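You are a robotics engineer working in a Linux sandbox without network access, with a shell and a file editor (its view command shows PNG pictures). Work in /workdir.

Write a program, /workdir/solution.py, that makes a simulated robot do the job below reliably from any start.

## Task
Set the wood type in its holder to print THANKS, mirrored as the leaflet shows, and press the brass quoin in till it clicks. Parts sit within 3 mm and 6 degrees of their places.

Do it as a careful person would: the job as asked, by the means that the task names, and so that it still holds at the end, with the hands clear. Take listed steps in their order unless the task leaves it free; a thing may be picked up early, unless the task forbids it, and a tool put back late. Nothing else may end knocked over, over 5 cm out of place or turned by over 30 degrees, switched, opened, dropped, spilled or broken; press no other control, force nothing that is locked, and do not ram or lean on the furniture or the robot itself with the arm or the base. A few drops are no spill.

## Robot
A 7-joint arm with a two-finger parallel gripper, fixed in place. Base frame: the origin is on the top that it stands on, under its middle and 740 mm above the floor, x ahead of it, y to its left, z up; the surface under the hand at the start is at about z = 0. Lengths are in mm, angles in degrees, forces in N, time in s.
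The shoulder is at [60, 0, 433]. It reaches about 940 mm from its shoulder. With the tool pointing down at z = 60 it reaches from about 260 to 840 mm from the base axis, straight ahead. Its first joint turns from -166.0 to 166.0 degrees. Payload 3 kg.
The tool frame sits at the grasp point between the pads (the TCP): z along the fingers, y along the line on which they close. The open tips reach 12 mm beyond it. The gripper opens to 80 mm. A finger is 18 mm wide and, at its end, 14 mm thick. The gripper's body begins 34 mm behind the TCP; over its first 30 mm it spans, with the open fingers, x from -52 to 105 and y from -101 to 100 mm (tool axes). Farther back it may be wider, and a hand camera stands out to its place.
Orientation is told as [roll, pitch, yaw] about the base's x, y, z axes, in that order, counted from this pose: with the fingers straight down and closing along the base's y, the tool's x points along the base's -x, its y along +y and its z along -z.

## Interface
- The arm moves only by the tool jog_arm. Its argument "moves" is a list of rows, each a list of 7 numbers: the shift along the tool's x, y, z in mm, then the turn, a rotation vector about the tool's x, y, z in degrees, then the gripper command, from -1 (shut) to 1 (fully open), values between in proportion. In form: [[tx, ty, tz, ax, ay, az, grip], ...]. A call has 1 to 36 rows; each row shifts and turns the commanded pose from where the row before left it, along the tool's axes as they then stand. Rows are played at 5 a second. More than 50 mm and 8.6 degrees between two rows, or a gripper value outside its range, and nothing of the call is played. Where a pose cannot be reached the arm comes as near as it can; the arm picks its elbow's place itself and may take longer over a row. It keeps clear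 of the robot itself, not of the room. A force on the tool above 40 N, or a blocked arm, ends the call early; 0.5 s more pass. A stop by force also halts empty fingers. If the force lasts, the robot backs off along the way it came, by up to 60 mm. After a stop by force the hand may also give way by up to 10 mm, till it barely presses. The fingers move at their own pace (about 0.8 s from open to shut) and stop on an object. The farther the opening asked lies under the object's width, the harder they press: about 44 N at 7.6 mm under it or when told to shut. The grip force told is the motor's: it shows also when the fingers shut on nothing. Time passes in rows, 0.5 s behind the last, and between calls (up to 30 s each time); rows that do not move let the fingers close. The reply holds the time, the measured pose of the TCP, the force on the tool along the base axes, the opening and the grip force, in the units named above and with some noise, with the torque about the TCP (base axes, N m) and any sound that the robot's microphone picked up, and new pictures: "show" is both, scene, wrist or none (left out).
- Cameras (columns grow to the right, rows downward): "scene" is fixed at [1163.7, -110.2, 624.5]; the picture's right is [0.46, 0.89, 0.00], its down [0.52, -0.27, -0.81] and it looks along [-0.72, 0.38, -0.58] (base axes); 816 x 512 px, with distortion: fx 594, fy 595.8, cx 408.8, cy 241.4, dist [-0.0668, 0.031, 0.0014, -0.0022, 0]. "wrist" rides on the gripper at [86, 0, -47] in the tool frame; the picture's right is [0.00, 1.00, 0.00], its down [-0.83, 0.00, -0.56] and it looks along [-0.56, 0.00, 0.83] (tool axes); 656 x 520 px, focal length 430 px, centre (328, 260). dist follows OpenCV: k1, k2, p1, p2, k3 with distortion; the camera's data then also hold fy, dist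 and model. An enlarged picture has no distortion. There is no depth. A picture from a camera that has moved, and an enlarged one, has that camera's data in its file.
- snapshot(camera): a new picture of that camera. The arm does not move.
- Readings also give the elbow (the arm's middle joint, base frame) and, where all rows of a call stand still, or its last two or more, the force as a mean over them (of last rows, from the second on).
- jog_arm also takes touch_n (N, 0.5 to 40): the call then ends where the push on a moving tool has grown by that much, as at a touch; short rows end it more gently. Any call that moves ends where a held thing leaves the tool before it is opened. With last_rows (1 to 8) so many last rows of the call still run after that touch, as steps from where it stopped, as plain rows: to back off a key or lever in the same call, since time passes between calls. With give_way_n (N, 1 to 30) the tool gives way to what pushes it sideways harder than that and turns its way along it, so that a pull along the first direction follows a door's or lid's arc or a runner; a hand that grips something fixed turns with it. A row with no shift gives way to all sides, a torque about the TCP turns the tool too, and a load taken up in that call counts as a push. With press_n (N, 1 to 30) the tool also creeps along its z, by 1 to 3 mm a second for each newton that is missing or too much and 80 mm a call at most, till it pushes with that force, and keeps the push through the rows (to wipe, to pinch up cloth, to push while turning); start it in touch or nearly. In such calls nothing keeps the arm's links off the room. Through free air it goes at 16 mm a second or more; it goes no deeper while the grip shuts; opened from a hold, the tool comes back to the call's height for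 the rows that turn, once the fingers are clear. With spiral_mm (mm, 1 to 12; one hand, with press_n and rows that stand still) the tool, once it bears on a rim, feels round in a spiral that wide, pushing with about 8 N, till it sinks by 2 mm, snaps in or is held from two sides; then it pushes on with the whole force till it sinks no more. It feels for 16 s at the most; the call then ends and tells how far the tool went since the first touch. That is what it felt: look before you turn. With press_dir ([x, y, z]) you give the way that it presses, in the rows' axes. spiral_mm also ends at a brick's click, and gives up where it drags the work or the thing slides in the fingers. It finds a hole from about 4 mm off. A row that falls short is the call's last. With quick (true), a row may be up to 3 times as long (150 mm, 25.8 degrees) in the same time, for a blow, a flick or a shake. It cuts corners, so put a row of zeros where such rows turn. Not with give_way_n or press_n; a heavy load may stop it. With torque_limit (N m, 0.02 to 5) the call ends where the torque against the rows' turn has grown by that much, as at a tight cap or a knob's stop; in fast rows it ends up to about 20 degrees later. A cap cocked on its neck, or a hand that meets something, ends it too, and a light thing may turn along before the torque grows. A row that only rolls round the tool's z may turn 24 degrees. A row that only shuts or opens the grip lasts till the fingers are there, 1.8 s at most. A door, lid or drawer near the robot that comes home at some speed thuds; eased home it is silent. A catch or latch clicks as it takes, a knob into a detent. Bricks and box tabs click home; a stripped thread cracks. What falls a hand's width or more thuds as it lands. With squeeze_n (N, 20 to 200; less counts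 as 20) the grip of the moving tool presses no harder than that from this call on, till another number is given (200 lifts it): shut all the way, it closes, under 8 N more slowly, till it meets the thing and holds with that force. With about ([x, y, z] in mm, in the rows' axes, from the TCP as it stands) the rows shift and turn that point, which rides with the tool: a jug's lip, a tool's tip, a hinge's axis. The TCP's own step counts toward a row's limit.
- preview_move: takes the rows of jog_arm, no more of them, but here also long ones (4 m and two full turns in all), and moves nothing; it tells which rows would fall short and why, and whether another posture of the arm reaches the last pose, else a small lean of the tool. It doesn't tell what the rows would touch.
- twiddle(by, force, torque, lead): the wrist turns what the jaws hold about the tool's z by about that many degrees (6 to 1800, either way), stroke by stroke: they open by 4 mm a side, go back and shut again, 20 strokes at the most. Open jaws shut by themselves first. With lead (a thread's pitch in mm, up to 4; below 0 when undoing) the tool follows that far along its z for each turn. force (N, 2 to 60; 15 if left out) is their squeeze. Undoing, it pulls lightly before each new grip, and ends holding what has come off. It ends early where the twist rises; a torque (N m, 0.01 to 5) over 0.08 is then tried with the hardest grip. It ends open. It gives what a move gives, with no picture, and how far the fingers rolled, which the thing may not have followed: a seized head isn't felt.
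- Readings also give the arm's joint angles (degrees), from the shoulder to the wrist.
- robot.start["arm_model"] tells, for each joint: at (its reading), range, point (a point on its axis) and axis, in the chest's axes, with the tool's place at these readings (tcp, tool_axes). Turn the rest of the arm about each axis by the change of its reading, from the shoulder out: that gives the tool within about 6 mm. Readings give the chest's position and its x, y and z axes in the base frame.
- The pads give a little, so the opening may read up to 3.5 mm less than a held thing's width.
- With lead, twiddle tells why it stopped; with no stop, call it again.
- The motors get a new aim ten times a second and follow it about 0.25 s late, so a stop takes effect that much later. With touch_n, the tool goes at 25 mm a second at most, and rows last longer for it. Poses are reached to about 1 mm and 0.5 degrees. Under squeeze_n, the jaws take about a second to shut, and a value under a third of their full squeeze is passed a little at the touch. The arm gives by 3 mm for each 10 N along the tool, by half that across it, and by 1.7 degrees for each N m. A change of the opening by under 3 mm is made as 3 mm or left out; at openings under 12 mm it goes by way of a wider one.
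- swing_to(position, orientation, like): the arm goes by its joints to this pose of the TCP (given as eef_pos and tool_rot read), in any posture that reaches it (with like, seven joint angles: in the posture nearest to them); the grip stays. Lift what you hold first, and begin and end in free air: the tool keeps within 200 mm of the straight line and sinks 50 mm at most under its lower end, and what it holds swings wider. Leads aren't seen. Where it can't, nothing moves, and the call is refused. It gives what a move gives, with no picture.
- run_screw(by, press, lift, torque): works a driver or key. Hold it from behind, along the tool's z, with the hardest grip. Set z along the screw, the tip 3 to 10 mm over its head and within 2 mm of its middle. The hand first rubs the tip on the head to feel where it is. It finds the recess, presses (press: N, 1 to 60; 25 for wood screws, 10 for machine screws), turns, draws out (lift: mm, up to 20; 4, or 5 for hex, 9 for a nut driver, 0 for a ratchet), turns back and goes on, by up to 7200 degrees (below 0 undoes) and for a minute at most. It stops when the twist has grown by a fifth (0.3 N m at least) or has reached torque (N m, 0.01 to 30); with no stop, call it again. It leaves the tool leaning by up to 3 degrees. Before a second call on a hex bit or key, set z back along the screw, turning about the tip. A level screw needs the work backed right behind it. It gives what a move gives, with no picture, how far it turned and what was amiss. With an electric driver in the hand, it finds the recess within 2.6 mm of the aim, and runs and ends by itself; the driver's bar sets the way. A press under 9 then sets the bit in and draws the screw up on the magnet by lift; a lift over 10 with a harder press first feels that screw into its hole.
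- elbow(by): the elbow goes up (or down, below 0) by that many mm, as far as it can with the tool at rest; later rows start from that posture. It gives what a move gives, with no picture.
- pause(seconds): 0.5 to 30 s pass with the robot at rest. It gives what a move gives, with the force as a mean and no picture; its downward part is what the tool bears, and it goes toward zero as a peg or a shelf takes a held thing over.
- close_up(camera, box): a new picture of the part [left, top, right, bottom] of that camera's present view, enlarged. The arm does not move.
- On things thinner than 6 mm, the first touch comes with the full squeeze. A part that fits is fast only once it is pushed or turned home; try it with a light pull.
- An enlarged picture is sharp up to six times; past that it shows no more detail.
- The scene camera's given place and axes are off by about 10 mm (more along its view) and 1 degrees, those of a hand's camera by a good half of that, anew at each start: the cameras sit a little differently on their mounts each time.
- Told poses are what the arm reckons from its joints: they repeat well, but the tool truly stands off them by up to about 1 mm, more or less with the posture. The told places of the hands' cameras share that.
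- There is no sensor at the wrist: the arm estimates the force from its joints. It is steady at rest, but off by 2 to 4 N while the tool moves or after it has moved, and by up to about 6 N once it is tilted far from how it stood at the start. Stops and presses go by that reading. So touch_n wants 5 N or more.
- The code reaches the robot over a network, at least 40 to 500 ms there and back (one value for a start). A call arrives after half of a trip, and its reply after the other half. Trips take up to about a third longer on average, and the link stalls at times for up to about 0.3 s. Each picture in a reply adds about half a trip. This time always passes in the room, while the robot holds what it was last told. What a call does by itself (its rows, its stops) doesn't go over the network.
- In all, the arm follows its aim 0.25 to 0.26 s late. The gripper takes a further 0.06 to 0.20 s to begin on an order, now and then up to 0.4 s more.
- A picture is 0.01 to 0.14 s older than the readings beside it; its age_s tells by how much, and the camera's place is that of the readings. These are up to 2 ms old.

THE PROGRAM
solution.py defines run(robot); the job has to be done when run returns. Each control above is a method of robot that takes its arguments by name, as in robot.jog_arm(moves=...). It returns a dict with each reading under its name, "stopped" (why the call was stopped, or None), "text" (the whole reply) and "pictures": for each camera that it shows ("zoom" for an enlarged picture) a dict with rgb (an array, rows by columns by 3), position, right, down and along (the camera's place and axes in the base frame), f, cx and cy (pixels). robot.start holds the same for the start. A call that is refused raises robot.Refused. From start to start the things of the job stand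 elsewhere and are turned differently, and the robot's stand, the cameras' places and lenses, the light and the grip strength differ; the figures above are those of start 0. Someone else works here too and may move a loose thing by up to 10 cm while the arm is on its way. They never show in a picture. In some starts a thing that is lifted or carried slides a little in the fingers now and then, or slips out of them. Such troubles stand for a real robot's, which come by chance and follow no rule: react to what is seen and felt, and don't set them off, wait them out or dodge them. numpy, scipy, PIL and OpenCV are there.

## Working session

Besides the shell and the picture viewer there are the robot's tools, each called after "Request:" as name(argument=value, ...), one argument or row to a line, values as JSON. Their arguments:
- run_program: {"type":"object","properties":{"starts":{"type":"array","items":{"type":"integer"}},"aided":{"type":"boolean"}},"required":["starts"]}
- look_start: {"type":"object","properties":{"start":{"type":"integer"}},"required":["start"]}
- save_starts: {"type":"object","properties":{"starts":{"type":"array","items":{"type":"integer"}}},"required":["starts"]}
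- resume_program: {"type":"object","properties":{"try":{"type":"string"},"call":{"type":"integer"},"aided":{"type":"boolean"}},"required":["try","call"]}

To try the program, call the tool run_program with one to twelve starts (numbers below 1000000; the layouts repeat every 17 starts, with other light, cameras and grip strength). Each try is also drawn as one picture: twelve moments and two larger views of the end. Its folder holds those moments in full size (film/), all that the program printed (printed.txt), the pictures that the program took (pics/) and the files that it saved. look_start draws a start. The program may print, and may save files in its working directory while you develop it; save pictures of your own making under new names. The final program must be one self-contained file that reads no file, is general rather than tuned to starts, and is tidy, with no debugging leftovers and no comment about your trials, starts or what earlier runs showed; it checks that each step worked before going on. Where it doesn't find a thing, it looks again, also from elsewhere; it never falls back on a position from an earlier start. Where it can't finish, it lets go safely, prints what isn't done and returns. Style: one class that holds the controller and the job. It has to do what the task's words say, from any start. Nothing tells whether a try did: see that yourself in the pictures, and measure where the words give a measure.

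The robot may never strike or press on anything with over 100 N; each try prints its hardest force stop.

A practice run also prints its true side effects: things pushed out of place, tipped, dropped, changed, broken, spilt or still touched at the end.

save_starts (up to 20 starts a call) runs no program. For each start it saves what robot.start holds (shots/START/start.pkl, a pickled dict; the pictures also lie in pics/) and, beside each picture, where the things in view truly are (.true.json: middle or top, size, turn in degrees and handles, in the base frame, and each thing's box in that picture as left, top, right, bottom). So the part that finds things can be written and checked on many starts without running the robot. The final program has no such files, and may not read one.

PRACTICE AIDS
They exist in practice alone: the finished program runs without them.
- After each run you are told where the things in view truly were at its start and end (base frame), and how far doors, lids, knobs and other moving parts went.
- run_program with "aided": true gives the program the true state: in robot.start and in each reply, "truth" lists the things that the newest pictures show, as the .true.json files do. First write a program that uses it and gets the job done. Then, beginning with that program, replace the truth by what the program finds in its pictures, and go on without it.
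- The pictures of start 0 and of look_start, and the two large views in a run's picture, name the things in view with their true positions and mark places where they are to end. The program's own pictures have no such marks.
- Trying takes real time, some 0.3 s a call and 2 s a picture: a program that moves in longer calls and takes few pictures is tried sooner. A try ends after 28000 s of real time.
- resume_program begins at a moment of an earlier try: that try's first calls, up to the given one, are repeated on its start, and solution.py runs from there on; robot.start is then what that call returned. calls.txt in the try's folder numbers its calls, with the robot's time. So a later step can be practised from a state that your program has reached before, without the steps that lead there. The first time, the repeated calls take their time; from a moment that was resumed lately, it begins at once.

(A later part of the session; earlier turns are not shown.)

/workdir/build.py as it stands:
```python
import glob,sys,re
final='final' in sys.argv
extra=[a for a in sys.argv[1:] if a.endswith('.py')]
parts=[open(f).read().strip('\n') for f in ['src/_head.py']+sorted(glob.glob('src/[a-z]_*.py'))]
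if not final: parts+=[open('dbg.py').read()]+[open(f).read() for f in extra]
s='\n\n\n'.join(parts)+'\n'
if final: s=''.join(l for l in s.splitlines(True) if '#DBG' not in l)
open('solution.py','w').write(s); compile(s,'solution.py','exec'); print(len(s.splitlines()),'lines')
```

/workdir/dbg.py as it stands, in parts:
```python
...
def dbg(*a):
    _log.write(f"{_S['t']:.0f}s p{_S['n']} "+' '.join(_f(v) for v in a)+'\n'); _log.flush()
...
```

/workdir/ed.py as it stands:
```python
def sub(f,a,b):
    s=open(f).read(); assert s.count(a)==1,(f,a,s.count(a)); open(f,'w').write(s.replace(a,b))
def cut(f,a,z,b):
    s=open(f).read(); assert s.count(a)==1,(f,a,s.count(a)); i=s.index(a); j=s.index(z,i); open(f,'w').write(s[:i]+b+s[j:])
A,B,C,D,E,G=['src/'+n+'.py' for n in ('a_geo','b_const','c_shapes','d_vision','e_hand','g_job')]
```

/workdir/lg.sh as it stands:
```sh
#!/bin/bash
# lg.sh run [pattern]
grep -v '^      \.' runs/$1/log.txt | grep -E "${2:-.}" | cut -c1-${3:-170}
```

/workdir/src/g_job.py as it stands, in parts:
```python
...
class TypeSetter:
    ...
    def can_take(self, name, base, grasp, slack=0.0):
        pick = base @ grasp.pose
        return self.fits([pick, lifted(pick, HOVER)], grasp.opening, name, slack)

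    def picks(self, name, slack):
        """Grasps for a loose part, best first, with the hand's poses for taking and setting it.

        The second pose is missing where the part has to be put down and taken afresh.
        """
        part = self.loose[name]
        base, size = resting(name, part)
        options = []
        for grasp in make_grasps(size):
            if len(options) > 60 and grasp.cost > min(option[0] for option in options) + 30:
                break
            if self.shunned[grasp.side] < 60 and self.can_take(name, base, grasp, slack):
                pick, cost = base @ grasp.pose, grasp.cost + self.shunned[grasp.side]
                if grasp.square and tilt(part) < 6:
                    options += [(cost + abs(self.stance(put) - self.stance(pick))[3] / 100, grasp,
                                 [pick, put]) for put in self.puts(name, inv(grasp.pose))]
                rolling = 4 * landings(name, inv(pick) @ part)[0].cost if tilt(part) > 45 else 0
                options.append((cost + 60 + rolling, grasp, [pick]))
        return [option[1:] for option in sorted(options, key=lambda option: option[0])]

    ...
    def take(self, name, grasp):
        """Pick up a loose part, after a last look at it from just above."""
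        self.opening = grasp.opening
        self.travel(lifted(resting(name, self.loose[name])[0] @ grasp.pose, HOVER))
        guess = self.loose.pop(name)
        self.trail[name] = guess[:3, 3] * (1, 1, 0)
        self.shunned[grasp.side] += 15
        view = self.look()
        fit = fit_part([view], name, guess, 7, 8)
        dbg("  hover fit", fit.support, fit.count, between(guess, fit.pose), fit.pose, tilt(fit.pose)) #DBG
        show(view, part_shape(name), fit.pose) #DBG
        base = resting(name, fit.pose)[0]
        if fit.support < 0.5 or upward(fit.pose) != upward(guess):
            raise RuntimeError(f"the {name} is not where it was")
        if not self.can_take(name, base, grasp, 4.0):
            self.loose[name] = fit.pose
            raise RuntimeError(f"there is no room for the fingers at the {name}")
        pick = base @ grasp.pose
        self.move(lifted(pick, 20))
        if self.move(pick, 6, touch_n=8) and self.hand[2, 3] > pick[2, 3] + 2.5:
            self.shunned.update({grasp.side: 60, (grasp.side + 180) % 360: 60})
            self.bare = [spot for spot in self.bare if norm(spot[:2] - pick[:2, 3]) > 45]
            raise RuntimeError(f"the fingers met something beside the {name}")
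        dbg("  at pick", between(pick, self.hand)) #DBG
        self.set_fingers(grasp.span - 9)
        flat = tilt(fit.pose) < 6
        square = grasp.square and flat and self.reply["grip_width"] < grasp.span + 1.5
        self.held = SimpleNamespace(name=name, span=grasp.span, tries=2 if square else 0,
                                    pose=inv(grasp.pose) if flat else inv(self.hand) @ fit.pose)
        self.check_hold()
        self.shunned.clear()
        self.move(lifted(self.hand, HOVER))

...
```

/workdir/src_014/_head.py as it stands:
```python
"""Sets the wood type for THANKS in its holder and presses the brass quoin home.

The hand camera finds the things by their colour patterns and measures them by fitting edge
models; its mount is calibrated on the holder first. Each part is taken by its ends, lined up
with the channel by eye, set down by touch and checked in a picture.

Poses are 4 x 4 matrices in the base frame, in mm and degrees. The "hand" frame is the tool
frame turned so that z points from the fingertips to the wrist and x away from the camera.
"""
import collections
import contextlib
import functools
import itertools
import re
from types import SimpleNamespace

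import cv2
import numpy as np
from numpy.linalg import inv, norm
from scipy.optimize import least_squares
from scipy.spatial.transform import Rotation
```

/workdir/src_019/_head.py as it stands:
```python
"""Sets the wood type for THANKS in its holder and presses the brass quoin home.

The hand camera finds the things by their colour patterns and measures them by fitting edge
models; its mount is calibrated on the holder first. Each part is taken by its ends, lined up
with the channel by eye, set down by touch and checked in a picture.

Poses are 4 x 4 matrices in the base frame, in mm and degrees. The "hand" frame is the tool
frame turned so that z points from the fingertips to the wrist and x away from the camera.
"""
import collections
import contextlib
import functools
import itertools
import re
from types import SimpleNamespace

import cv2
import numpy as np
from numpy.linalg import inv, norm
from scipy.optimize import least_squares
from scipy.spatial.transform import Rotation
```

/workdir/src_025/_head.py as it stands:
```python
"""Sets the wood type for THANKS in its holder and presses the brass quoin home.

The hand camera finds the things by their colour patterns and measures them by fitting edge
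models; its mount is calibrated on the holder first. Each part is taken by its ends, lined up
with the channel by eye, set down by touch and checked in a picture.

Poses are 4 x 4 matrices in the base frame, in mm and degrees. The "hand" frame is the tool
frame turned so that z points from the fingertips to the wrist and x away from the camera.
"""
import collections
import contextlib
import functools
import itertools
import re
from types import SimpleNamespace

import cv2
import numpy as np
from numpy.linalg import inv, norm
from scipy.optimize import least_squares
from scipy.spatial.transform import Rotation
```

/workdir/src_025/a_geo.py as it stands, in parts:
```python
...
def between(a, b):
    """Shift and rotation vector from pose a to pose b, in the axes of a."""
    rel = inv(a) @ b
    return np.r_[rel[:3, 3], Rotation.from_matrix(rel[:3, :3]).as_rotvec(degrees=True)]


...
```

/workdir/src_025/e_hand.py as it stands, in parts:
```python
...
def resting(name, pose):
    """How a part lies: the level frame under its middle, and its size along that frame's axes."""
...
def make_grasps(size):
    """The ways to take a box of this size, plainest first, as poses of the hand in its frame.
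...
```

Request:
run_program(
  starts=[408,409,411,413,416,418,421,423],
)

```text
start 408: the program ran to its end; ended at 558 s after 385 calls; force stops 0; side effects: none; picture: runs/027_start408/film.png
truly, at the start (base frame, mm): iron type holder middle [533.0, 275.0, 11.0], turned -90.0 degrees; letter t block middle [291.0, 242.0, 18.0], turned 36.0 degrees; letter h block middle [718.0, 191.0, 18.0], turned 10.0 degrees; letter a block middle [249.0, 315.0, 18.0], turned 25.0 degrees; letter n block middle [184.0, 280.0, 18.0], turned 35.0 degrees; letter k block middle [712.0, 278.0, 18.0], turned 3.0 degrees; letter s block middle [813.0, 204.0, 18.0], turned 5.0 degrees; brass quoin middle [762.0, 227.0, 17.0], turned 8.0 degrees; wood type tray middle [240.0, 261.0, 8.0], turned 31.0 degrees; letter e block middle [226.0, 206.0, 18.0], turned 28.0 degrees; wood type leaflet middle [496.0, 550.0, 133.0], turned 5.0 degrees
truly, at the end (base frame, mm): iron type holder middle [533.0, 275.0, 11.0], turned -90.0 degrees; letter t block middle [533.0, 198.0, 24.0], turned -90.0 degrees; letter h block middle [533.0, 224.0, 24.0], turned 90.0 degrees; letter a block middle [533.0, 253.0, 24.0], turned -90.0 degrees; letter n block middle [533.0, 282.0, 24.0], turned 90.0 degrees; letter k block middle [533.0, 309.0, 24.0], turned -90.0 degrees; letter s block middle [534.0, 334.0, 24.0], turned -90.0 degrees; brass quoin middle [534.0, 356.0, 23.0], turned 90.0 degrees; wood type leaflet middle [496.0, 550.0, 133.0], turned 5.0 degrees; quoin tray middle [760.0, 239.0, 8.0], turned 8.0 degrees; letter y block middle [794.0, 290.0, 18.0], turned 11.0 degrees; wood type tray middle [240.0, 261.0, 8.0], turned 31.0 degrees; letter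 e block middle [226.0, 206.0, 18.0], turned 28.0 degrees
Setback: the N is not in the fingers any more.
drop K early
Setback: the K is not in the fingers any more.
drop S holder
Setback: the S is not in the fingers any more.
drop quoin tray
Setback: the quoin is not in the fingers any more.
THANKS is set and the quoin has clicked.

start 409: the program ran to its end; ended at 640 s after 410 calls; force stops 0; side effects: none; picture: runs/027_start409/film.png
truly, at the start (base frame, mm): iron type holder middle [509.0, -169.0, 11.0], turned -102.0 degrees; letter t block middle [331.0, -75.0, 18.0], turned -13.0 degrees; letter h block middle [623.0, -407.0, 18.0], turned -31.0 degrees; letter a block middle [360.0, 5.0, 18.0], turned -24.0 degrees; letter n block middle [290.0, 31.0, 18.0], turned -14.0 degrees; letter k block middle [676.0, -337.0, 18.0], turned -38.0 degrees; letter s block middle [703.0, -459.0, 18.0], turned -36.0 degrees; brass quoin middle [680.0, -408.0, 17.0], turned -33.0 degrees; letter e block middle [262.0, -49.0, 18.0], turned -21.0 degrees; wood type tray middle [312.0, -23.0, 8.0], turned -18.0 degrees; quoin tray middle [686.0, -398.0, 8.0], turned -33.0 degrees; wood type leaflet middle [698.0, -15.0, 133.0], turned -40.0 degrees; letter y block middle [745.0, -381.0, 18.0], turned -30.0 degrees
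truly, at the end (base frame, mm): iron type holder middle [508.0, -169.0, 11.0], turned -101.0 degrees; letter t block middle [493.0, -244.0, 24.0], turned -101.0 degrees; letter h block middle [498.0, -219.0, 24.0], turned -101.0 degrees; letter a block middle [504.0, -191.0, 24.0], turned -101.0 degrees; letter n block middle [510.0, -162.0, 24.0], turned -101.0 degrees; letter k block middle [515.0, -136.0, 24.0], turned -101.0 degrees; letter s block middle [520.0, -111.0, 24.0], turned -101.0 degrees; brass quoin middle [524.0, -89.0, 23.0], turned -101.0 degrees; wood type leaflet middle [698.0, -15.0, 133.0], turned -40.0 degrees; wood type tray middle [312.0, -23.0, 8.0], turned -18.0 degrees; letter e block middle [262.0, -49.0, 18.0], turned -21.0 degrees; quoin tray middle [686.0, -398.0, 8.0], turned -33.0 degrees; letter y block middle [745.0, -381.0, 18.0], turned -30.0 degrees
drop N early
Setback: the N is not in the fingers any more.
Setback: the N is not where it was.
drop K holder
Setback: the K is not in the fingers any more.
drop quoin way
Setback: the quoin is not in the fingers any more.
THANKS is set and the quoin has clicked.

start 411: the program ran to its end; ended at 526 s after 359 calls; force stops 0; side effects: none; picture: runs/027_start411/film.png
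truly, at the start (base frame, mm): iron type holder middle [455.0, 310.0, 11.0], turned -79.0 degrees; letter t block middle [220.0, 182.0, 18.0], turned -5.0 degrees; letter h block middle [671.0, 240.0, 18.0], turned 25.0 degrees; letter a block middle [237.0, 265.0, 18.0], turned -16.0 degrees; letter n block middle [165.0, 281.0, 18.0], turned -6.0 degrees; letter k block middle [642.0, 322.0, 18.0], turned 18.0 degrees; letter s block middle [759.0, 278.0, 18.0], turned 20.0 degrees; brass quoin middle [703.0, 286.0, 17.0], turned 23.0 degrees; wood type leaflet middle [418.0, 545.0, 133.0], turned 0.0 degrees; wood type tray middle [194.0, 230.0, 8.0], turned -10.0 degrees; letter e block middle [148.0, 198.0, 18.0], turned -13.0 degrees
truly, at the end (base frame, mm): iron type holder middle [455.0, 310.0, 11.0], turned -79.0 degrees; letter t block middle [470.0, 235.0, 24.0], turned -79.0 degrees; letter h block middle [464.0, 260.0, 24.0], turned 101.0 degrees; letter a block middle [459.0, 288.0, 24.0], turned -79.0 degrees; letter n block middle [454.0, 317.0, 24.0], turned 101.0 degrees; letter k block middle [449.0, 344.0, 24.0], turned -79.0 degrees; letter s block middle [444.0, 369.0, 24.0], turned 101.0 degrees; brass quoin middle [440.0, 390.0, 23.0], turned -79.0 degrees; wood type leaflet middle [418.0, 545.0, 133.0], turned 0.0 degrees; quoin tray middle [698.0, 297.0, 8.0], turned 23.0 degrees; letter y block middle [717.0, 355.0, 18.0], turned 26.0 degrees; wood type tray middle [194.0, 230.0, 8.0], turned -10.0 degrees; letter e block middle [148.0, 198.0, 18.0], turned -13.0 degrees
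drop A early
Setback: the A is not in the fingers any more.
drop S tray
Setback: the S is not in the fingers any more.
drop quoin tray
Setback: the quoin is not in the fingers any more.
THANKS is set and the quoin has clicked.

start 413: the program ran to its end; ended at 1068 s after 528 calls; force stops 0; side effects: none; picture: runs/027_start413/film.png
truly, at the start (base frame, mm): iron type holder middle [539.0, 244.0, 11.0], turned 51.0 degrees; letter t block middle [691.0, 377.0, 18.0], turned -123.0 degrees; letter h block middle [377.0, 138.0, 18.0], turned -123.0 degrees; letter a block middle [757.0, 323.0, 18.0], turned -134.0 degrees; letter n block middle [805.0, 379.0, 18.0], turned -124.0 degrees; letter k block middle [445.0, 83.0, 18.0], turned -130.0 degrees; letter s block middle [322.0, 60.0, 18.0], turned -128.0 degrees; brass quoin middle [374.0, 82.0, 17.0], turned -125.0 degrees; quoin tray middle [384.0, 75.0, 8.0], turned -125.0 degrees; letter y block middle [398.0, 15.0, 18.0], turned -122.0 degrees
truly, at the end (base frame, mm): iron type holder middle [539.0, 244.0, 11.0], turned 51.0 degrees; letter t block middle [587.0, 304.0, 24.0], turned 51.0 degrees; letter h block middle [571.0, 284.0, 24.0], turned -129.0 degrees; letter a block middle [553.0, 262.0, 24.0], turned 51.0 degrees; letter n block middle [534.0, 239.0, 24.0], turned 51.0 degrees; letter k block middle [517.0, 218.0, 24.0], turned 51.0 degrees; letter s block middle [501.0, 198.0, 24.0], turned -129.0 degrees; brass quoin middle [487.0, 182.0, 23.0], turned 51.0 degrees; wood type tray middle [746.0, 377.0, 8.0], turned -128.0 degrees; letter e block middle [739.0, 433.0, 18.0], turned -131.0 degrees; wood type leaflet middle [715.0, 19.0, 133.0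], turned -136.0 degrees; quoin tray middle [384.0, 75.0, 8.0], turned -125.0 degrees
Setback: the A is not in the fingers any more.
Setback: the A has not gone into the channel.
Setback: the N is not in the fingers any more.
drop N way
Setback: the N is not in the fingers any more.
Setback: the N is not in the fingers any more.
Setback: the N is not in the fingers any more.
drop quoin way
Setback: the quoin is not in the fingers any more.
THANKS is set and the quoin has clicked.

start 416: the program ran to its end; ended at 1003 s after 586 calls; force stops 0; side effects: none; picture: runs/027_start416/film.png
truly, at the start (base frame, mm): iron type holder middle [494.0, 231.0, 11.0], turned -87.0 degrees; letter t block middle [214.0, 276.0, 18.0], turned -2.0 degrees; letter h block middle [651.0, 271.0, 18.0], turned 0.0 degrees; letter a block middle [227.0, 360.0, 18.0], turned -13.0 degrees; letter n block middle [154.0, 372.0, 18.0], turned -3.0 degrees; letter k block middle [660.0, 357.0, 18.0], turned -7.0 degrees; letter s block middle [747.0, 267.0, 18.0], turned -5.0 degrees; brass quoin middle [700.0, 299.0, 17.0], turned -2.0 degrees
truly, at the end (base frame, mm): iron type holder middle [494.0, 231.0, 11.0], turned -87.0 degrees; letter t block middle [498.0, 154.0, 24.0], turned -87.0 degrees; letter h block middle [496.0, 180.0, 24.0], turned -87.0 degrees; letter a block middle [495.0, 209.0, 24.0], turned -87.0 degrees; letter n block middle [493.0, 238.0, 24.0], turned -87.0 degrees; letter k block middle [492.0, 265.0, 24.0], turned -87.0 degrees; letter s block middle [490.0, 291.0, 24.0], turned -87.0 degrees; brass quoin middle [489.0, 312.0, 23.0], turned -87.0 degrees; quoin tray middle [701.0, 311.0, 8.0], turned -2.0 degrees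; wood type leaflet middle [437.0, 560.0, 133.0], turned 1.0 degrees; letter y block middle [742.0, 355.0, 18.0], turned 1.0 degrees; wood type tray middle [186.0, 323.0, 8.0], turned -7.0 degrees; letter e block middle [141.0, 288.0, 18.0], turned -10.0 degrees
drop T holder
Setback: the T is not in the fingers any more.
Setback: the T is not in the fingers any more.
Setback: the T is not in the fingers any more.
Setback: the T is not in the fingers any more.
Setback: the T is not in the fingers any more.
drop K holder
Setback: the K is not in the fingers any more.
drop quoin way
Setback: the quoin is not in the fingers any more.
Setback: the quoin is not in the fingers any more.
THANKS is set and the quoin has clicked.

start 418: the program ran to its end; ended at 1034 s after 583 calls; force stops 0; side effects: none; picture: runs/027_start418/film.png
truly, at the start (base frame, mm): iron type holder middle [522.0, 288.0, 11.0], turned 150.0 degrees; letter t block middle [307.0, 240.0, 18.0], turned 37.0 degrees; letter h block middle [748.0, 212.0, 18.0], turned 7.0 degrees; letter n block middle [199.0, 276.0, 18.0], turned 36.0 degrees; letter k block middle [747.0, 299.0, 18.0], turned 0.0 degrees; letter s block middle [844.0, 220.0, 18.0], turned 2.0 degrees; brass quoin middle [794.0, 246.0, 17.0], turned 5.0 degrees; wood type leaflet middle [494.0, 512.0, 133.0], turned 0.0 degrees; letter e block middle [242.0, 203.0, 18.0], turned 29.0 degrees; wood type tray middle [255.0, 258.0, 8.0], turned 32.0 degrees; quoin tray middle [793.0, 258.0, 8.0], turned 5.0 degrees; letter y block middle [829.0, 307.0, 18.0], turned 8.0 degrees
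truly, at the end (base frame, mm): iron type holder middle [522.0, 288.0, 11.0], turned 150.0 degrees; letter t block middle [456.0, 326.0, 24.0], turned 150.0 degrees; letter h block middle [478.0, 313.0, 24.0], turned -30.0 degrees; letter a block middle [503.0, 299.0, 24.0], turned 150.0 degrees; letter n block middle [528.0, 284.0, 24.0], turned -30.0 degrees; letter k block middle [551.0, 270.0, 24.0], turned 150.0 degrees; letter s block middle [574.0, 258.0, 24.0], turned -30.0 degrees; brass quoin middle [592.0, 247.0, 23.0], turned -30.0 degrees; wood type leaflet middle [494.0, 512.0, 133.0], turned 0.0 degrees; wood type tray middle [255.0, 258.0, 8.0], turned 32.0 degrees; letter e block middle [242.0, 203.0, 18.0], turned 29.0 degrees; quoin tray middle [773.0, 256.0, 8.0], turned 8.0 degrees; letter y block middle [808.0, 307.0, 18.0], turned 10.0 degrees
drop T early
Setback: the T is not in the fingers any more.
drop H tray
Setback: the H is not in the fingers any more.
drop quoin holder
Setback: the quoin is not in the fingers any more.
Setback: the quoin is not in the fingers any more.
Setback: the quoin is not in the fingers any more.
Setback: the quoin is not in the fingers any more.
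Setback: the quoin is not in the fingers any more.
Setback: the quoin is not in the fingers any more.
Setback: the quoin is not in the fingers any more.
THANKS is set and the quoin has clicked.

start 421: the program ran to its end; ended at 818 s after 449 calls; force stops 0; side effects: none; picture: runs/027_start421/film.png
truly, at the start (base frame, mm): iron type holder middle [547.0, -204.0, 11.0], turned -176.0 degrees; letter t block middle [281.0, -103.0, 18.0], turned -48.0 degrees; letter h block middle [668.0, -351.0, 18.0], turned -57.0 degrees; letter a block middle [349.0, -53.0, 18.0], turned -59.0 degrees; letter n block middle [307.0, 7.0, 18.0], turned -49.0 degrees; letter k block middle [746.0, -312.0, 18.0], turned -64.0 degrees; letter s block middle [717.0, -434.0, 18.0], turned -62.0 degrees; brass quoin middle [718.0, -377.0, 17.0], turned -59.0 degrees; wood type tray middle [294.0, -50.0, 8.0], turned -53.0 degrees; wood type leaflet middle [733.0, -6.0, 133.0], turned -46.0 degrees; letter e block middle [238.0, -43.0, 18.0], turned -56.0 degrees; quoin tray middle [729.0, -371.0, 8.0], turned -59.0 degrees
truly, at the end (base frame, mm): iron type holder middle [547.0, -204.0, 11.0], turned -176.0 degrees; letter t block middle [470.0, -209.0, 24.0], turned -176.0 degrees; letter h block middle [496.0, -207.0, 24.0], turned 4.0 degrees; letter a block middle [525.0, -205.0, 24.0], turned -176.0 degrees; letter n block middle [554.0, -203.0, 24.0], turned 4.0 degrees; letter k block middle [581.0, -201.0, 24.0], turned -176.0 degrees; letter s block middle [606.0, -200.0, 24.0], turned -176.0 degrees; brass quoin middle [628.0, -199.0, 23.0], turned 4.0 degrees; wood type leaflet middle [733.0, -6.0, 133.0], turned -46.0 degrees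; quoin tray middle [729.0, -371.0, 8.0], turned -59.0 degrees; letter y block middle [789.0, -382.0, 18.0], turned -56.0 degrees; wood type tray middle [294.0, -50.0, 8.0], turned -53.0 degrees; letter e block middle [238.0, -43.0, 18.0], turned -56.0 degrees
drop N holder
Setback: the N is not in the fingers any more.
Setback: the N is not in the fingers any more.
Setback: the N is not in the fingers any more.
drop K holder
Setback: the K is not in the fingers any more.
drop quoin early
Setback: the quoin is not in the fingers any more.
THANKS is set and the quoin has clicked.

start 423: the program ran to its end; ended at 803 s after 451 calls; force stops 0; side effects: none; picture: runs/027_start423/film.png
truly, at the start (base frame, mm): iron type holder middle [540.0, -176.0, 11.0], turned -126.0 degrees; letter t block middle [344.0, -73.0, 18.0], turned -13.0 degrees; letter h block middle [628.0, -339.0, 18.0], turned -36.0 degrees; letter a block middle [372.0, 7.0, 18.0], turned -24.0 degrees; letter n block middle [302.0, 33.0, 18.0], turned -14.0 degrees; letter k block middle [686.0, -274.0, 18.0], turned -43.0 degrees; letter s block middle [703.0, -398.0, 18.0], turned -41.0 degrees; brass quoin middle [684.0, -345.0, 17.0], turned -38.0 degrees; letter e block middle [274.0, -47.0, 18.0], turned -21.0 degrees
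truly, at the end (base frame, mm): iron type holder middle [540.0, -176.0, 11.0], turned -126.0 degrees; letter t block middle [494.0, -238.0, 24.0], turned -126.0 degrees; letter h block middle [510.0, -217.0, 24.0], turned -126.0 degrees; letter a block middle [526.0, -194.0, 24.0], turned -126.0 degrees; letter n block middle [543.0, -171.0, 24.0], turned 54.0 degrees; letter k block middle [559.0, -149.0, 24.0], turned -126.0 degrees; letter s block middle [574.0, -128.0, 24.0], turned 54.0 degrees; brass quoin middle [587.0, -111.0, 23.0], turned 54.0 degrees; wood type leaflet middle [708.0, 43.0, 133.0], turned -53.0 degrees; quoin tray middle [691.0, -336.0, 8.0], turned -38.0 degrees; letter y block middle [751.0, -324.0, 18.0], turned -35.0 degrees; wood type tray middle [325.0, -22.0, 8.0], turned -18.0 degrees; letter e block middle [274.0, -47.0, 18.0], turned -21.0 degrees
drop H tray
Setback: the H is not in the fingers any more.
drop S tray
Setback: the S is not in the fingers any more.
drop quoin early
Setback: the quoin is not in the fingers any more.
Setback: the quoin is not where it was.
THANKS is set and the quoin has clicked.
```

```bash
cd /workdir; ./lg.sh 027_start418 'STRESS|SETBACK|plan |hover fit|set down|drag|  ! |at pick' 170 | sed -n '/STRESS drop quoin/,$p' | head -70
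```

```text
508s p44 STRESS drop quoin holder [610.9 244.8 85.7 140.3 28.6 -4.4]
510s p44 SETBACK the quoin is not in the fingers any more
540s p48 plan quoin 0 44.30 1 [4.6 -0.0 20.4 180.0 -20.0] pick [683.2 282.2 29.4 -72.6] put [683.2 282.2 29.4 -72.6]
556s p49   hover fit 0.85 109 [0.3 0.4 -0.8 0.1 -0.0 0.1] <687.7 266.9 16.8 y15.8> 90.63
560s p49   at pick [-0.2 0.1 -0.5 -0.2 0.3 -0.0]
562s p49 SETBACK the quoin is not in the fingers any more
590s p53 plan quoin 0 44.30 1 [4.6 -0.0 20.4 180.0 -20.0] pick [679.2 278.4 29.2 -69.6] put [679.2 278.4 29.2 -69.6]
609s p54   hover fit 0.79 109 [0.1 0.2 -0.6 0.0 0.4 -0.1] <684.1 263.5 17.8 y5.0> 96.28
613s p54   at pick [-0.2 -0.0 -0.1 0.1 -0.1 -0.3]
615s p54 SETBACK the quoin is not in the fingers any more
647s p58 plan quoin 0 30.00 1 [0.0 0.0 20.4 180.0 -20.0] pick [675.9 269.2 29.0 -65.6] put [675.9 269.2 29.0 -65.6]
664s p59   hover fit 0.85 109 [0.2 0.0 -0.3 0.4 -0.1 0.2] <680.5 259.4 16.4 y23.9> 90.01
668s p59   at pick [0.0 0.1 -0.1 -0.2 -0.0 0.0]
670s p59 SETBACK the quoin is not in the fingers any more
704s p63 plan quoin 0 30.00 1 [0.0 0.0 20.4 360.0 -20.0] pick [672.8 270.9 29.0 -65.1] put [672.8 270.9 29.0 -65.1]
725s p64   hover fit 0.80 109 [0.4 -0.3 -0.4 -0.1 -0.8 -0.7] <676.5 260.7 18.2 y-173.5> 97.41
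729s p64   at pick [-0.2 -0.2 0.3 -0.0 0.2 -0.0]
730s p64 SETBACK the quoin is not in the fingers any more
763s p68 plan quoin 0 44.30 1 [4.6 0.0 20.4 360.0 -20.0] pick [670.0 265.0 28.7 -64.2] put [670.0 265.0 28.7 -64.2]
785s p69   hover fit 0.81 109 [0.5 -0.4 -0.3 -0.1 -0.9 -0.3] <671.6 259.2 17.9 y-173.0> 97.35
789s p69   at pick [0.3 0.3 0.2 -0.1 -0.1 -0.2]
791s p69 SETBACK the quoin is not in the fingers any more
820s p73 plan quoin 0 44.30 1 [4.6 0.0 20.4 360.0 -20.0] pick [667.5 265.4 29.0 -64.0] put [667.5 265.4 29.0 -64.0]
838s p74   hover fit 0.82 109 [0.2 -0.1 -0.5 0.0 -0.6 -0.4] <669.5 259.4 18.1 y-172.5> 97.40
842s p74   at pick [0.5 -0.1 0.0 -0.1 -0.1 -0.0]
844s p74 SETBACK the quoin is not in the fingers any more
874s p78 plan quoin 0 0.00 1 [0.0 0.0 18.0 270.0 0.0] pick [658.6 266.3 25.4 206.9] put [658.6 266.3 25.4 206.9]
888s p79   hover fit 0.88 82 [0.7 0.7 0.0 -0.3 -0.2 -0.7] <663.3 257.1 17.0 y-165.7> 94.42
891s p79   at pick [0.0 -0.3 -0.3 0.1 -0.1 0.1]
894s p79 set down quoin [637.9 114.3 29.6 180.0 46.0 0.0] 0.00
904s p79    ! stopped in row 9: touch  F [2.0, -3.5, 1.6] w 20.60
934s p83 plan quoin 0 36.80 1 [-4.6 0.0 19.9 360.0 -15.0] pick [666.5 119.5 20.2 -89.3] put [666.5 119.5 20.2 -89.3]
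946s p84   hover fit 0.97 94 [-0.4 -0.5 -0.5 -0.4 0.0 0.1] <666.2 103.9 7.9 y91.9> 90.14
950s p84   at pick [-0.5 0.3 0.4 -0.2 -0.2 0.0]
953s p84 set down quoin [645.3 104.3 31.1 -90.0 55.0 0.0] 9.45
988s p88 plan quoin 0 14.30 2 [-3.5 0.0 22.5 360.0 0.0] pick [645.4 107.2 23.0 89.6] put [594.8 244.6 34.7 149.5]
996s p89   hover fit 1.00 94 [0.3 -0.1 -0.1 -0.1 0.0 -0.0] <645.6 111.0 0.3 y89.6> 0.04
999s p89   at pick [-0.4 0.1 -0.0 -0.1 0.5 -0.0]
1011s p90    ! stopped in row 6: touch  F [1.8, -1.0, -0.7] w 41.50
1026s p92    ! stopped in row 10: touch  F [0.5, -1.0, 1.2] w 0.00
1029s p92    ! stopped in row 10: touch {'heard': 'snap'} F [0.0, -1.4, 0.0] w 0.00
```

```bash
cd /workdir; ./lg.sh 027_start416 'STRESS|SETBACK|plan |hover fit|set down|drag|  ! ' 170 | sed -n '/STRESS drop T/,/plan H/p' | head -50
```

```text
91s p10 STRESS drop T holder [456.7 168.2 87.3 -78.8 39.9 -1.0]
93s p10 SETBACK the T is not in the fingers any more
124s p14 plan T 0 36.80 1 [-0.0 -9.2 24.4 -270.0 -15.0] pick [401.2 124.6 24.6 71.4] put [401.2 124.6 24.6 71.4]
138s p15   hover fit 0.92 98 [0.0 0.2 0.1 -0.5 0.1 0.0] <404.2 133.6 23.0 y161.4> 179.88
145s p15 set down T [356.9 120.2 37.0 60.0 61.0 -0.0] 1.31
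188s p19 plan T 0 30.00 1 [0.0 0.0 43.9 180.0 -20.0] pick [355.6 115.9 43.9 60.4] put [355.6 115.9 43.9 60.4]
211s p20   hover fit 0.97 155 [-0.2 0.1 -0.0 0.3 0.4 -0.0] <361.0 126.0 21.1 y-29.2> 89.93
213s p20    !  {'out of reach, approached as far as the arm can': 'row 1 (row 1: joint 6 at its end (1 is at the shoulder); short by 9.0 mm and 0.0 degrees)'} F [1.5, -3.
214s p20    !  {'out of reach, approached as far as the arm can': 'row 2 (row 2: joint 6 at its end (1 is at the shoulder); short by 7.0 mm and 0.0 degrees)'} F [1.8, -2.
216s p20 SETBACK the T is not in the fingers any more
246s p24 plan T 0 30.00 1 [0.0 0.0 43.9 180.0 -20.0] pick [355.6 116.0 43.8 60.7] put [355.6 116.0 43.8 60.7]
264s p25   hover fit 0.99 155 [-0.2 -0.1 0.2 0.3 0.2 -0.2] <361.0 126.0 20.8 y-29.2> 89.89
265s p25    !  {'out of reach, approached as far as the arm can': 'row 1 (row 1: joint 6 at its end (1 is at the shoulder); short by 8.0 mm and 0.0 degrees)'} F [0.0, -3.
266s p25    !  {'out of reach, approached as far as the arm can': 'row 2 (row 2: joint 6 at its end (1 is at the shoulder); short by 7.0 mm and 0.0 degrees)'} F [1.3, -3.
268s p25 SETBACK the T is not in the fingers any more
295s p29 plan T 0 30.00 1 [0.0 0.0 43.9 180.0 -20.0] pick [355.3 116.2 43.9 60.6] put [355.3 116.2 43.9 60.6]
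312s p30   hover fit 0.95 155 [0.3 -0.0 0.2 0.3 0.2 -0.1] <361.1 125.9 21.0 y-29.1> 89.99
313s p30    !  {'out of reach, approached as far as the arm can': 'row 1 (row 1: joint 6 at its end (1 is at the shoulder); short by 7.0 mm and 0.0 degrees)'} F [1.6, -1.
315s p30    !  {'out of reach, approached as far as the arm can': 'row 2 (row 2: joint 6 at its end (1 is at the shoulder); short by 8.0 mm and 0.0 degrees)'} F [1.5, -3.
316s p30 SETBACK the T is not in the fingers any more
342s p34 plan T 0 30.00 1 [0.0 0.0 43.9 180.0 -20.0] pick [355.5 116.1 44.0 60.9] put [355.5 116.1 44.0 60.9]
365s p35   hover fit 0.98 155 [-0.2 -0.1 0.0 0.2 -0.0 -0.1] <360.9 126.3 21.0 y-29.1> 89.86
366s p35    !  {'out of reach, approached as far as the arm can': 'row 1 (row 1: joint 6 at its end (1 is at the shoulder); short by 8.0 mm and 0.0 degrees)'} F [1.9, -1.
367s p35    !  {'out of reach, approached as far as the arm can': 'row 2 (row 2: joint 6 at its end (1 is at the shoulder); short by 8.0 mm and 0.0 degrees)'} F [4.5, -4.
369s p35 SETBACK the T is not in the fingers any more
401s p39 plan T 0 67.00 1 [0.0 0.0 44.4 370.0 42.0] pick [355.3 116.2 44.4 -109.5] put [355.3 116.2 44.4 -109.5]
424s p40   hover fit 0.67 102 [-0.1 3.9 -1.1 0.3 0.3 -0.8] <361.3 127.2 24.7 y-29.2> 89.92
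431s p40 set down T [340.7 129.8 32.2 -60.0 -20.0 0.0] 0.00
440s p40    ! stopped in row 9: touch  F [-1.7, -0.4, 1.2] w 24.40
452s p42 plan T 0 0.00 2 [0.0 0.0 22.5 360.0 0.0] pick [355.6 105.2 25.7 25.3] put [499.6 154.8 34.4 -86.6]
467s p43   hover fit 1.00 160 [-0.0 0.0 -2.6 -0.0 0.1 -0.1] <355.5 105.2 0.5 y25.2> 0.10
484s p44    ! stopped in row 4: touch  F [-0.3, -2.4, 1.1] w 41.20
489s p44    ! stopped in row 2: it sank and bears again, or is held from two sides; the commanded pose is now the measured one {'the tool went since the first touch': [-1
491s p44    ! stopped in row 7: touch  F [0.2, -1.6, 1.2] w 41.20
499s p45 plan H 0 0.00 2 [0.0 0.0 22.5 360.0 0.0] pick [651.9 270.5 28.7 0.1] put [497.3 180.7 34.7 -87.0]
```

```bash
cd /workdir; python3 -c "
import cv2,numpy as np
ims=[cv2.resize(cv2.imread(f'runs/027_start418/o{n:03d}.jpg'),(656,520)) for n in (48,49,54,59,74,79)]
cv2.imwrite('pics/m418.png',np.vstack([np.hstack(ims[:3]),np.hstack(ims[3:])]))"; sed -n '/p49 .*hover fit/,/p50 /p' runs/027_start418/log.txt | cut -c1-170 | head -14
```

```text
556s p49   hover fit 0.85 109 [0.3 0.4 -0.8 0.1 -0.0 0.1] <687.7 266.9 16.8 y15.8> 90.63
      . 558.0 [683.5, 281.9, 49.2] [-0.2, -20.4, -72.7] F[0.6, -2.1, 1.8] w57.5 g0.1 q[69, 82, -54, 80, 49, 52, 84]
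      . 559.6 [683.4, 281.4, 28.5] [-0.2, -19.7, -72.7] F[0.7, -1.0, 0.7] w57.5 g0.0 q[68, 85, -54, 78, 51, 52, 83]
560s p49   at pick [-0.2 0.1 -0.5 -0.2 0.3 -0.0]
      . 561.6 [684.3, 282.1, 31.4] [-0.1, -19.7, -72.1] F[0.8, -0.1, 4.1] w34.9 g5.6 q[68, 84, -54, 78, 51, 52, 83]
562s p49 SETBACK the quoin is not in the fingers any more
      . 563.0 [683.0, 281.9, 82.9] [-0.1, -19.7, -72.2] F[2.8, 0.2, -1.2] w32.5 g0.1 q[71, 79, -56, 83, 49, 54, 81]
      . 565.5 [535.5, 245.9, 153.8] [0.2, 33.9, -72.4] F[1.0, -0.4, -2.3] w79.2 g0.1 q[62, 39, -44, 123, 80, 61, 35]
      . 566.7 [535.6, 245.9, 153.6] [0.1, 33.9, -72.4] F[1.1, -0.4, -2.3] w79.2 g0.0 q[62, 39, -44, 123, 80, 61, 35]
567s p50   holder 0.76 <524.8 285.1 0.0 y150.0>
```

View /workdir/pics/m418.png

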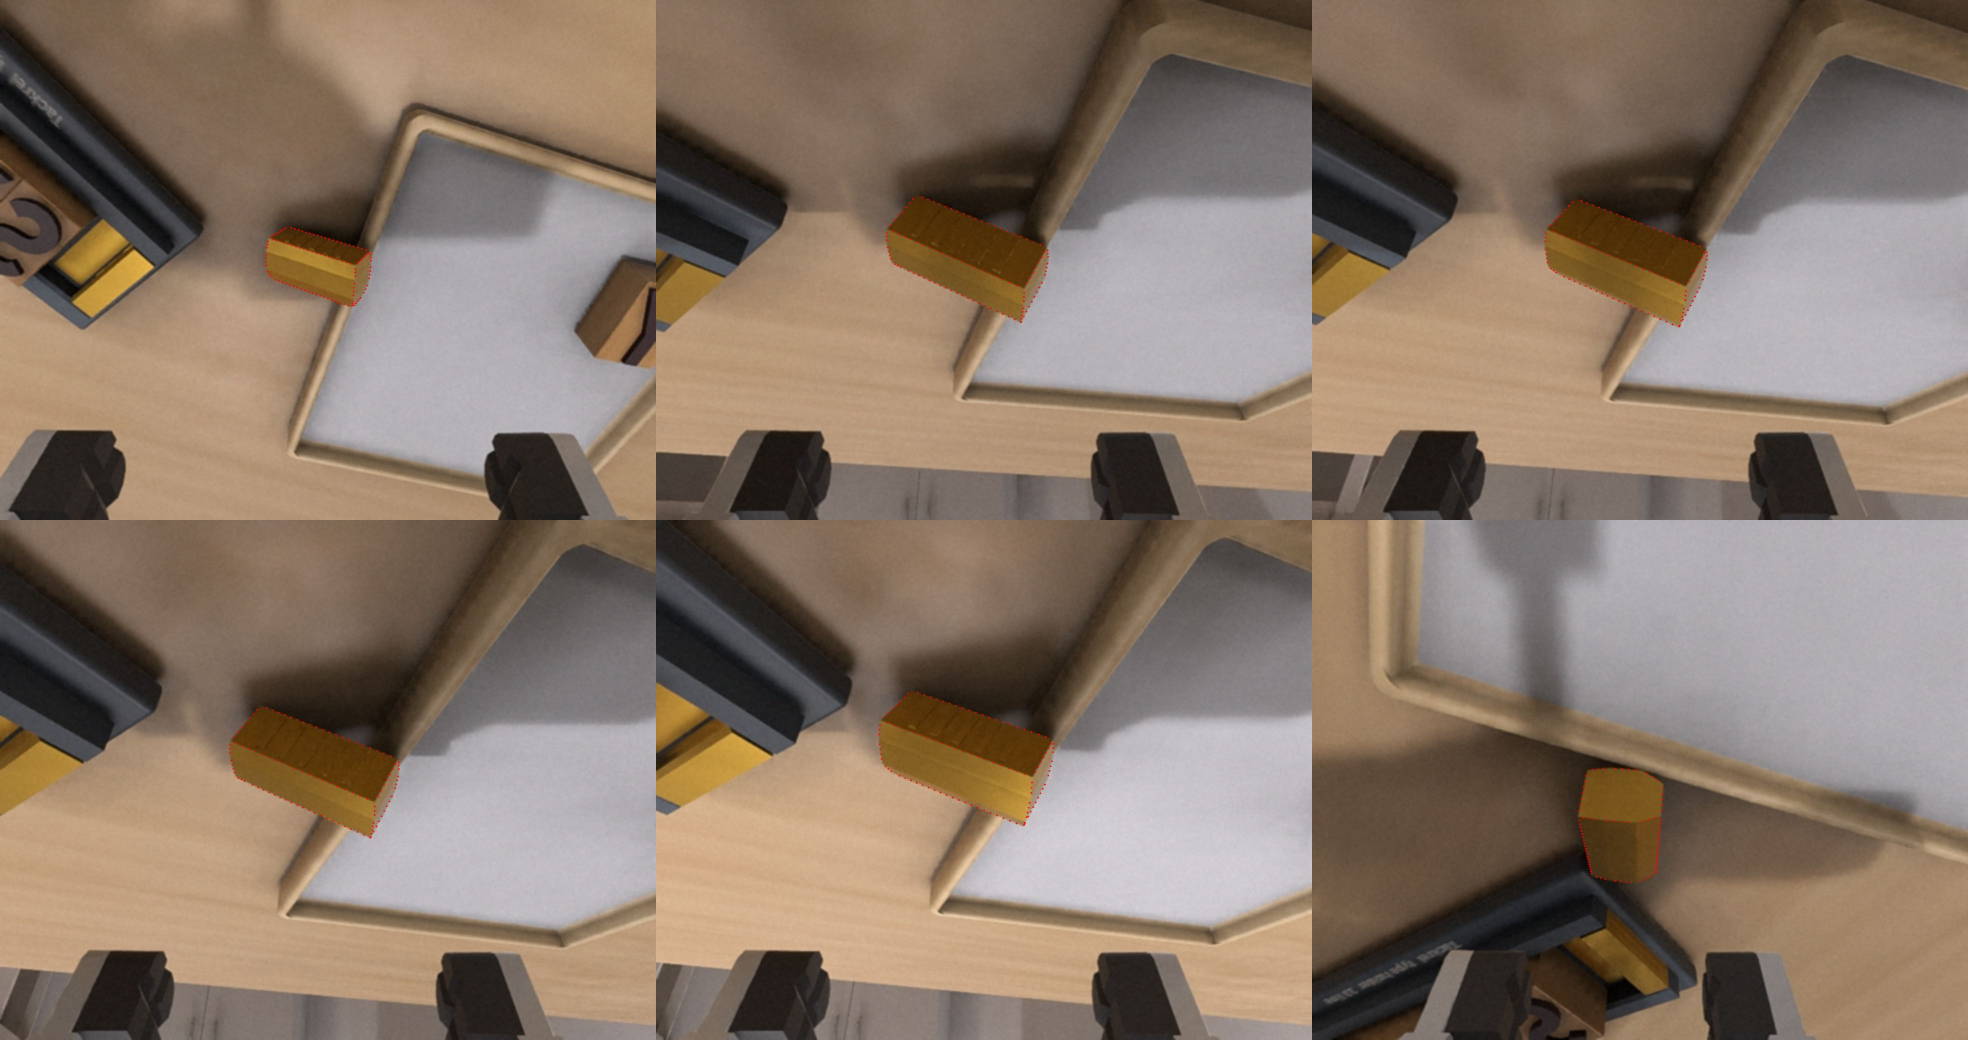

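```bash
cd /workdir; ./lg.sh 027_start413 'STRESS|SETBACK|plan |hover fit|set down|drag|  ! |depth|held fit' 150 | sed -n '/plan A/,/plan K/p' | grep -v 'touch  F' | head -60
```

```text
184s p15 plan A 0 0.00 2 [0.0 0.0 22.5 360.0 0.0] pick [756.5 324.1 29.8 225.9] put [552.3 261.6 34.5 50.7]
195s p16   hover fit 0.94 179 [0.8 1.0 -1.4 0.0 0.2 0.1] <756.7 322.9 6.0 y-134.0> 0.16
203s p16    ! stopped in row 4: the held thing left the tool; the commanded pose is now the measured one  F [-0.5, -0.2, -1.3] w 32.90
203s p16 SETBACK the A is not in the fingers any more
214s p18 plan A 0 22.50 2 [0.0 0.0 24.4 180.0 -15.0] pick [750.3 338.1 30.5 57.1] put [553.2 261.8 36.3 230.6]
228s p19   hover fit 0.89 172 [0.6 -0.2 0.5 0.0 -0.2 -0.1] <749.8 337.8 6.6 y-123.0> 0.12
244s p20   held fit 0.88 0.89 83 [1.9 0.3 -0.2 -0.0 -1.2 0.0] [1.9 -0.3 -0.2 -0.0 -1.2 -0.0]
250s p20   depth 0 [-3.2 0.2 4.3 -0.0 0.2 0.1]
268s p20    !  {'the tool went since the first touch': [-1.4, -1.7, -0.2]} F [-2.2, -2.2, 7.7] w 41.00
268s p20   depth 0 [-4.9 -0.2 3.9 -0.1 -0.0 1.1] spiral
268s p20 SETBACK the A has not gone into the channel
273s p21   held fit 0.22 0.76 85 [0.4 -0.4 -0.5 -0.0 -1.8 -0.0] [-0.4 -0.4 -5.2 -0.0 2.6 -0.0]
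281s p21   depth 0 [-3.4 -0.4 0.2 -0.2 0.1 0.1]
294s p22 plan N 0 80.00 1 [0.0 0.0 25.4 160.0 30.0] pick [805.5 380.0 31.8 215.7] put [805.5 380.0 31.8 215.7]
301s p23   hover fit 0.99 203 [-0.5 0.4 -0.4 0.1 -0.0 0.2] <804.9 379.8 5.9 y56.0> 0.09
309s p23 set down N [669.8 224.1 25.7 150.0 31.0 0.0] 0.00
333s p25 plan N 0 0.00 2 [0.0 0.0 22.5 360.0 0.0] pick [675.1 221.8 25.9 -29.2] put [534.7 239.4 34.8 50.7]
347s p26   hover fit 0.95 178 [-0.7 0.2 -3.1 -0.0 0.3 -0.0] <674.6 222.3 0.3 y-29.2> 0.23
355s p26    ! stopped in row 4: the held thing left the tool; the commanded pose is now the measured one  F [0.2, 0.3, -1.4] w 32.90
355s p26 SETBACK the N is not in the fingers any more
366s p28 plan N 0 0.00 2 [0.0 0.0 22.5 180.0 0.0] pick [690.7 220.2 24.9 -66.7] put [533.8 239.3 34.6 50.7]
377s p29   hover fit 0.91 178 [-0.8 -0.6 -2.0 -0.1 -0.2 0.2] <691.6 219.7 0.4 y113.5> 0.29
390s p29 STRESS drop N way [571.1 226.0 85.1 50.0 35.6 2.7]
392s p29 SETBACK the N is not in the fingers any more
426s p33 plan N 0 106.00 1 [0.0 0.0 30.5 152.0 36.0] pick [612.9 126.4 30.6 174.5] put [612.9 126.4 30.6 174.5]
440s p34   hover fit 0.70 110 [3.0 -1.4 -0.5 0.3 -0.8 0.2] <624.6 129.7 16.9 y52.0> 89.91
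448s p34    ! stopped in row 4: the held thing left the tool; the commanded pose is now the measured one  F [-0.5, -3.2, -0.5] w 32.90
448s p34 SETBACK the N is not in the fingers any more
484s p38 plan N 0 120.30 1 [-5.1 0.0 30.5 152.0 36.0] pick [613.1 104.0 30.5 166.0] put [613.1 104.0 30.5 166.0]
503s p39   hover fit 0.72 110 [3.0 -1.1 -0.8 0.2 -0.2 0.1] <630.2 107.1 17.0 y39.0> 89.90
511s p39 set down N [605.6 167.5 37.1 -30.0 -20.0 0.0] 0.00
518s p39    ! stopped in row 23: the held thing left the tool; the commanded pose is now the measured one  F [0.3, -0.3, -0.9] w 32.90
518s p39 SETBACK the N is not in the fingers any more
554s p43 plan N 0 30.00 1 [0.0 0.0 43.9 360.0 -20.0] pick [659.7 145.3 43.8 -66.6] put [659.7 145.3 43.8 -66.6]
577s p44   hover fit 0.83 196 [0.2 -0.0 -0.5 0.4 -0.4 0.0] <664.6 134.4 21.1 y23.7> 90.00
586s p44 set down N [448.2 333.8 26.7 -60.0 49.0 -0.0] 0.00
610s p46 plan N 0 0.00 2 [0.0 0.0 22.5 180.0 0.0] pick [436.1 353.8 24.4 30.0] put [534.0 239.6 34.6 50.7]
620s p47   hover fit 0.99 178 [-0.6 0.6 -1.7 -0.0 -0.2 0.3] <436.9 353.6 0.2 y-149.7> 0.19
632s p48   held fit 0.66 0.66 88 [0.6 0.1 -0.1 -0.0 -0.3 -0.0] [0.6 0.1 -0.1 -0.0 -0.3 -0.0]
639s p48   depth 0 [-3.3 -0.6 0.4 -0.1 0.2 0.3]
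651s p49 plan K 0 0.00 1 [0.0 0.0 22.5 180.0 0.0] pick [444.6 83.2 30.1 49.8] put [444.6 83.2 30.1 49.8]
```

```bash
cd /workdir; ./lg.sh 027_start421 'STRESS|SETBACK|plan |hover fit|set down|drag|  ! |at pick' 150 | sed -n '/STRESS drop N/,/plan K/p' | grep -v 'touch  F' | head -30
```

```text
204s p19 STRESS drop N holder [552.6 -200.4 89.8 -7.8 15.2 7.5]
205s p19 SETBACK the N is not in the fingers any more
336s p30 plan N 0 94.30 1 [-5.1 0.0 29.9 -20.0 -20.0] pick [588.8 -200.4 48.8 178.7] put [588.8 -200.4 48.8 178.7]
355s p31   hover fit 0.58 125 [-0.2 -0.1 -0.3 -0.1 -1.1 -0.1] <574.4 -203.6 39.6 y34.4> 126.36
359s p31   at pick [0.5 0.2 0.4 -0.0 -0.1 -0.0]
362s p31 set down N [524.0 -82.3 45.2 150.0 70.0 0.0] 17.65
366s p31    ! stopped in row 9: the held thing left the tool; the commanded pose is now the measured one  F [-0.7, -0.3, -0.3] w 33.00
366s p31 SETBACK the N is not in the fingers any more
373s p33 plan N 0 0.00 2 [0.0 0.0 22.5 -180.0 0.0] pick [508.7 -113.1 24.0 92.4] put [553.5 -203.0 34.4 3.7]
384s p34   hover fit 0.94 177 [-0.6 -0.6 -1.5 0.0 -0.2 -0.1] <508.0 -112.5 -0.1 y-87.7> 0.20
388s p34   at pick [0.4 -0.3 -0.0 0.2 -0.0 -0.2]
391s p34    ! stopped in row 4: the held thing left the tool; the commanded pose is now the measured one  F [-0.9, 0.6, -0.8] w 33.00
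391s p34 SETBACK the N is not in the fingers any more
400s p36 plan N 0 0.00 2 [0.0 0.0 22.5 0.0 0.0] pick [515.5 -92.5 23.8 -35.6] put [553.3 -203.2 34.5 3.7]
409s p37   hover fit 0.94 177 [-0.0 0.4 -1.1 0.1 0.2 0.1] <515.7 -92.2 0.2 y-35.5> 0.13
413s p37   at pick [-0.6 -0.1 0.4 -0.1 0.1 0.1]
437s p39 plan K 0 0.00 2 [0.0 0.0 22.5 -180.0 0.0] pick [744.8 -311.4 28.3 116.0] put [580.9 -201.4 34.5 3.7]
```

```bash
cd /workdir; cat > x.py <<'EOF'
from ed import *
sub(G,'''        base, size = resting(name, part)
        options = []
        for grasp in make_grasps(size):
''','''        base, size = resting(name, part)
        top_face = part[:3, abs(part[2, :3]).argmax()]
        options = []
        for grasp in make_grasps(size):
''')
sub(G,'''                pick, cost = base @ grasp.pose, grasp.cost + self.shunned[grasp.side]
''','''                pick = base @ grasp.pose
                slope = max(abs(top_face @ pick[:3, 1]) - 0.1, 0)   # along the line of closing
                cost = grasp.cost + self.shunned[grasp.side] + 300 * slope
''')
sub(G,'''        dbg("  at pick", between(pick, self.hand)) #DBG
''','''        dbg("  at pick", between(pick, self.hand)) #DBG
        if norm(between(pick, self.hand)[:3]) > 4:
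            self.shunned[grasp.side] += 30
            raise RuntimeError(f"the arm falls short of the {name}")
''')
sub(G,'''        self.shunned[grasp.side] += 15
''','''        self.shunned[grasp.side] += 20
''')
EOF
python3 x.py; python3 build.py stress.py
```

```text
1511 lines
```

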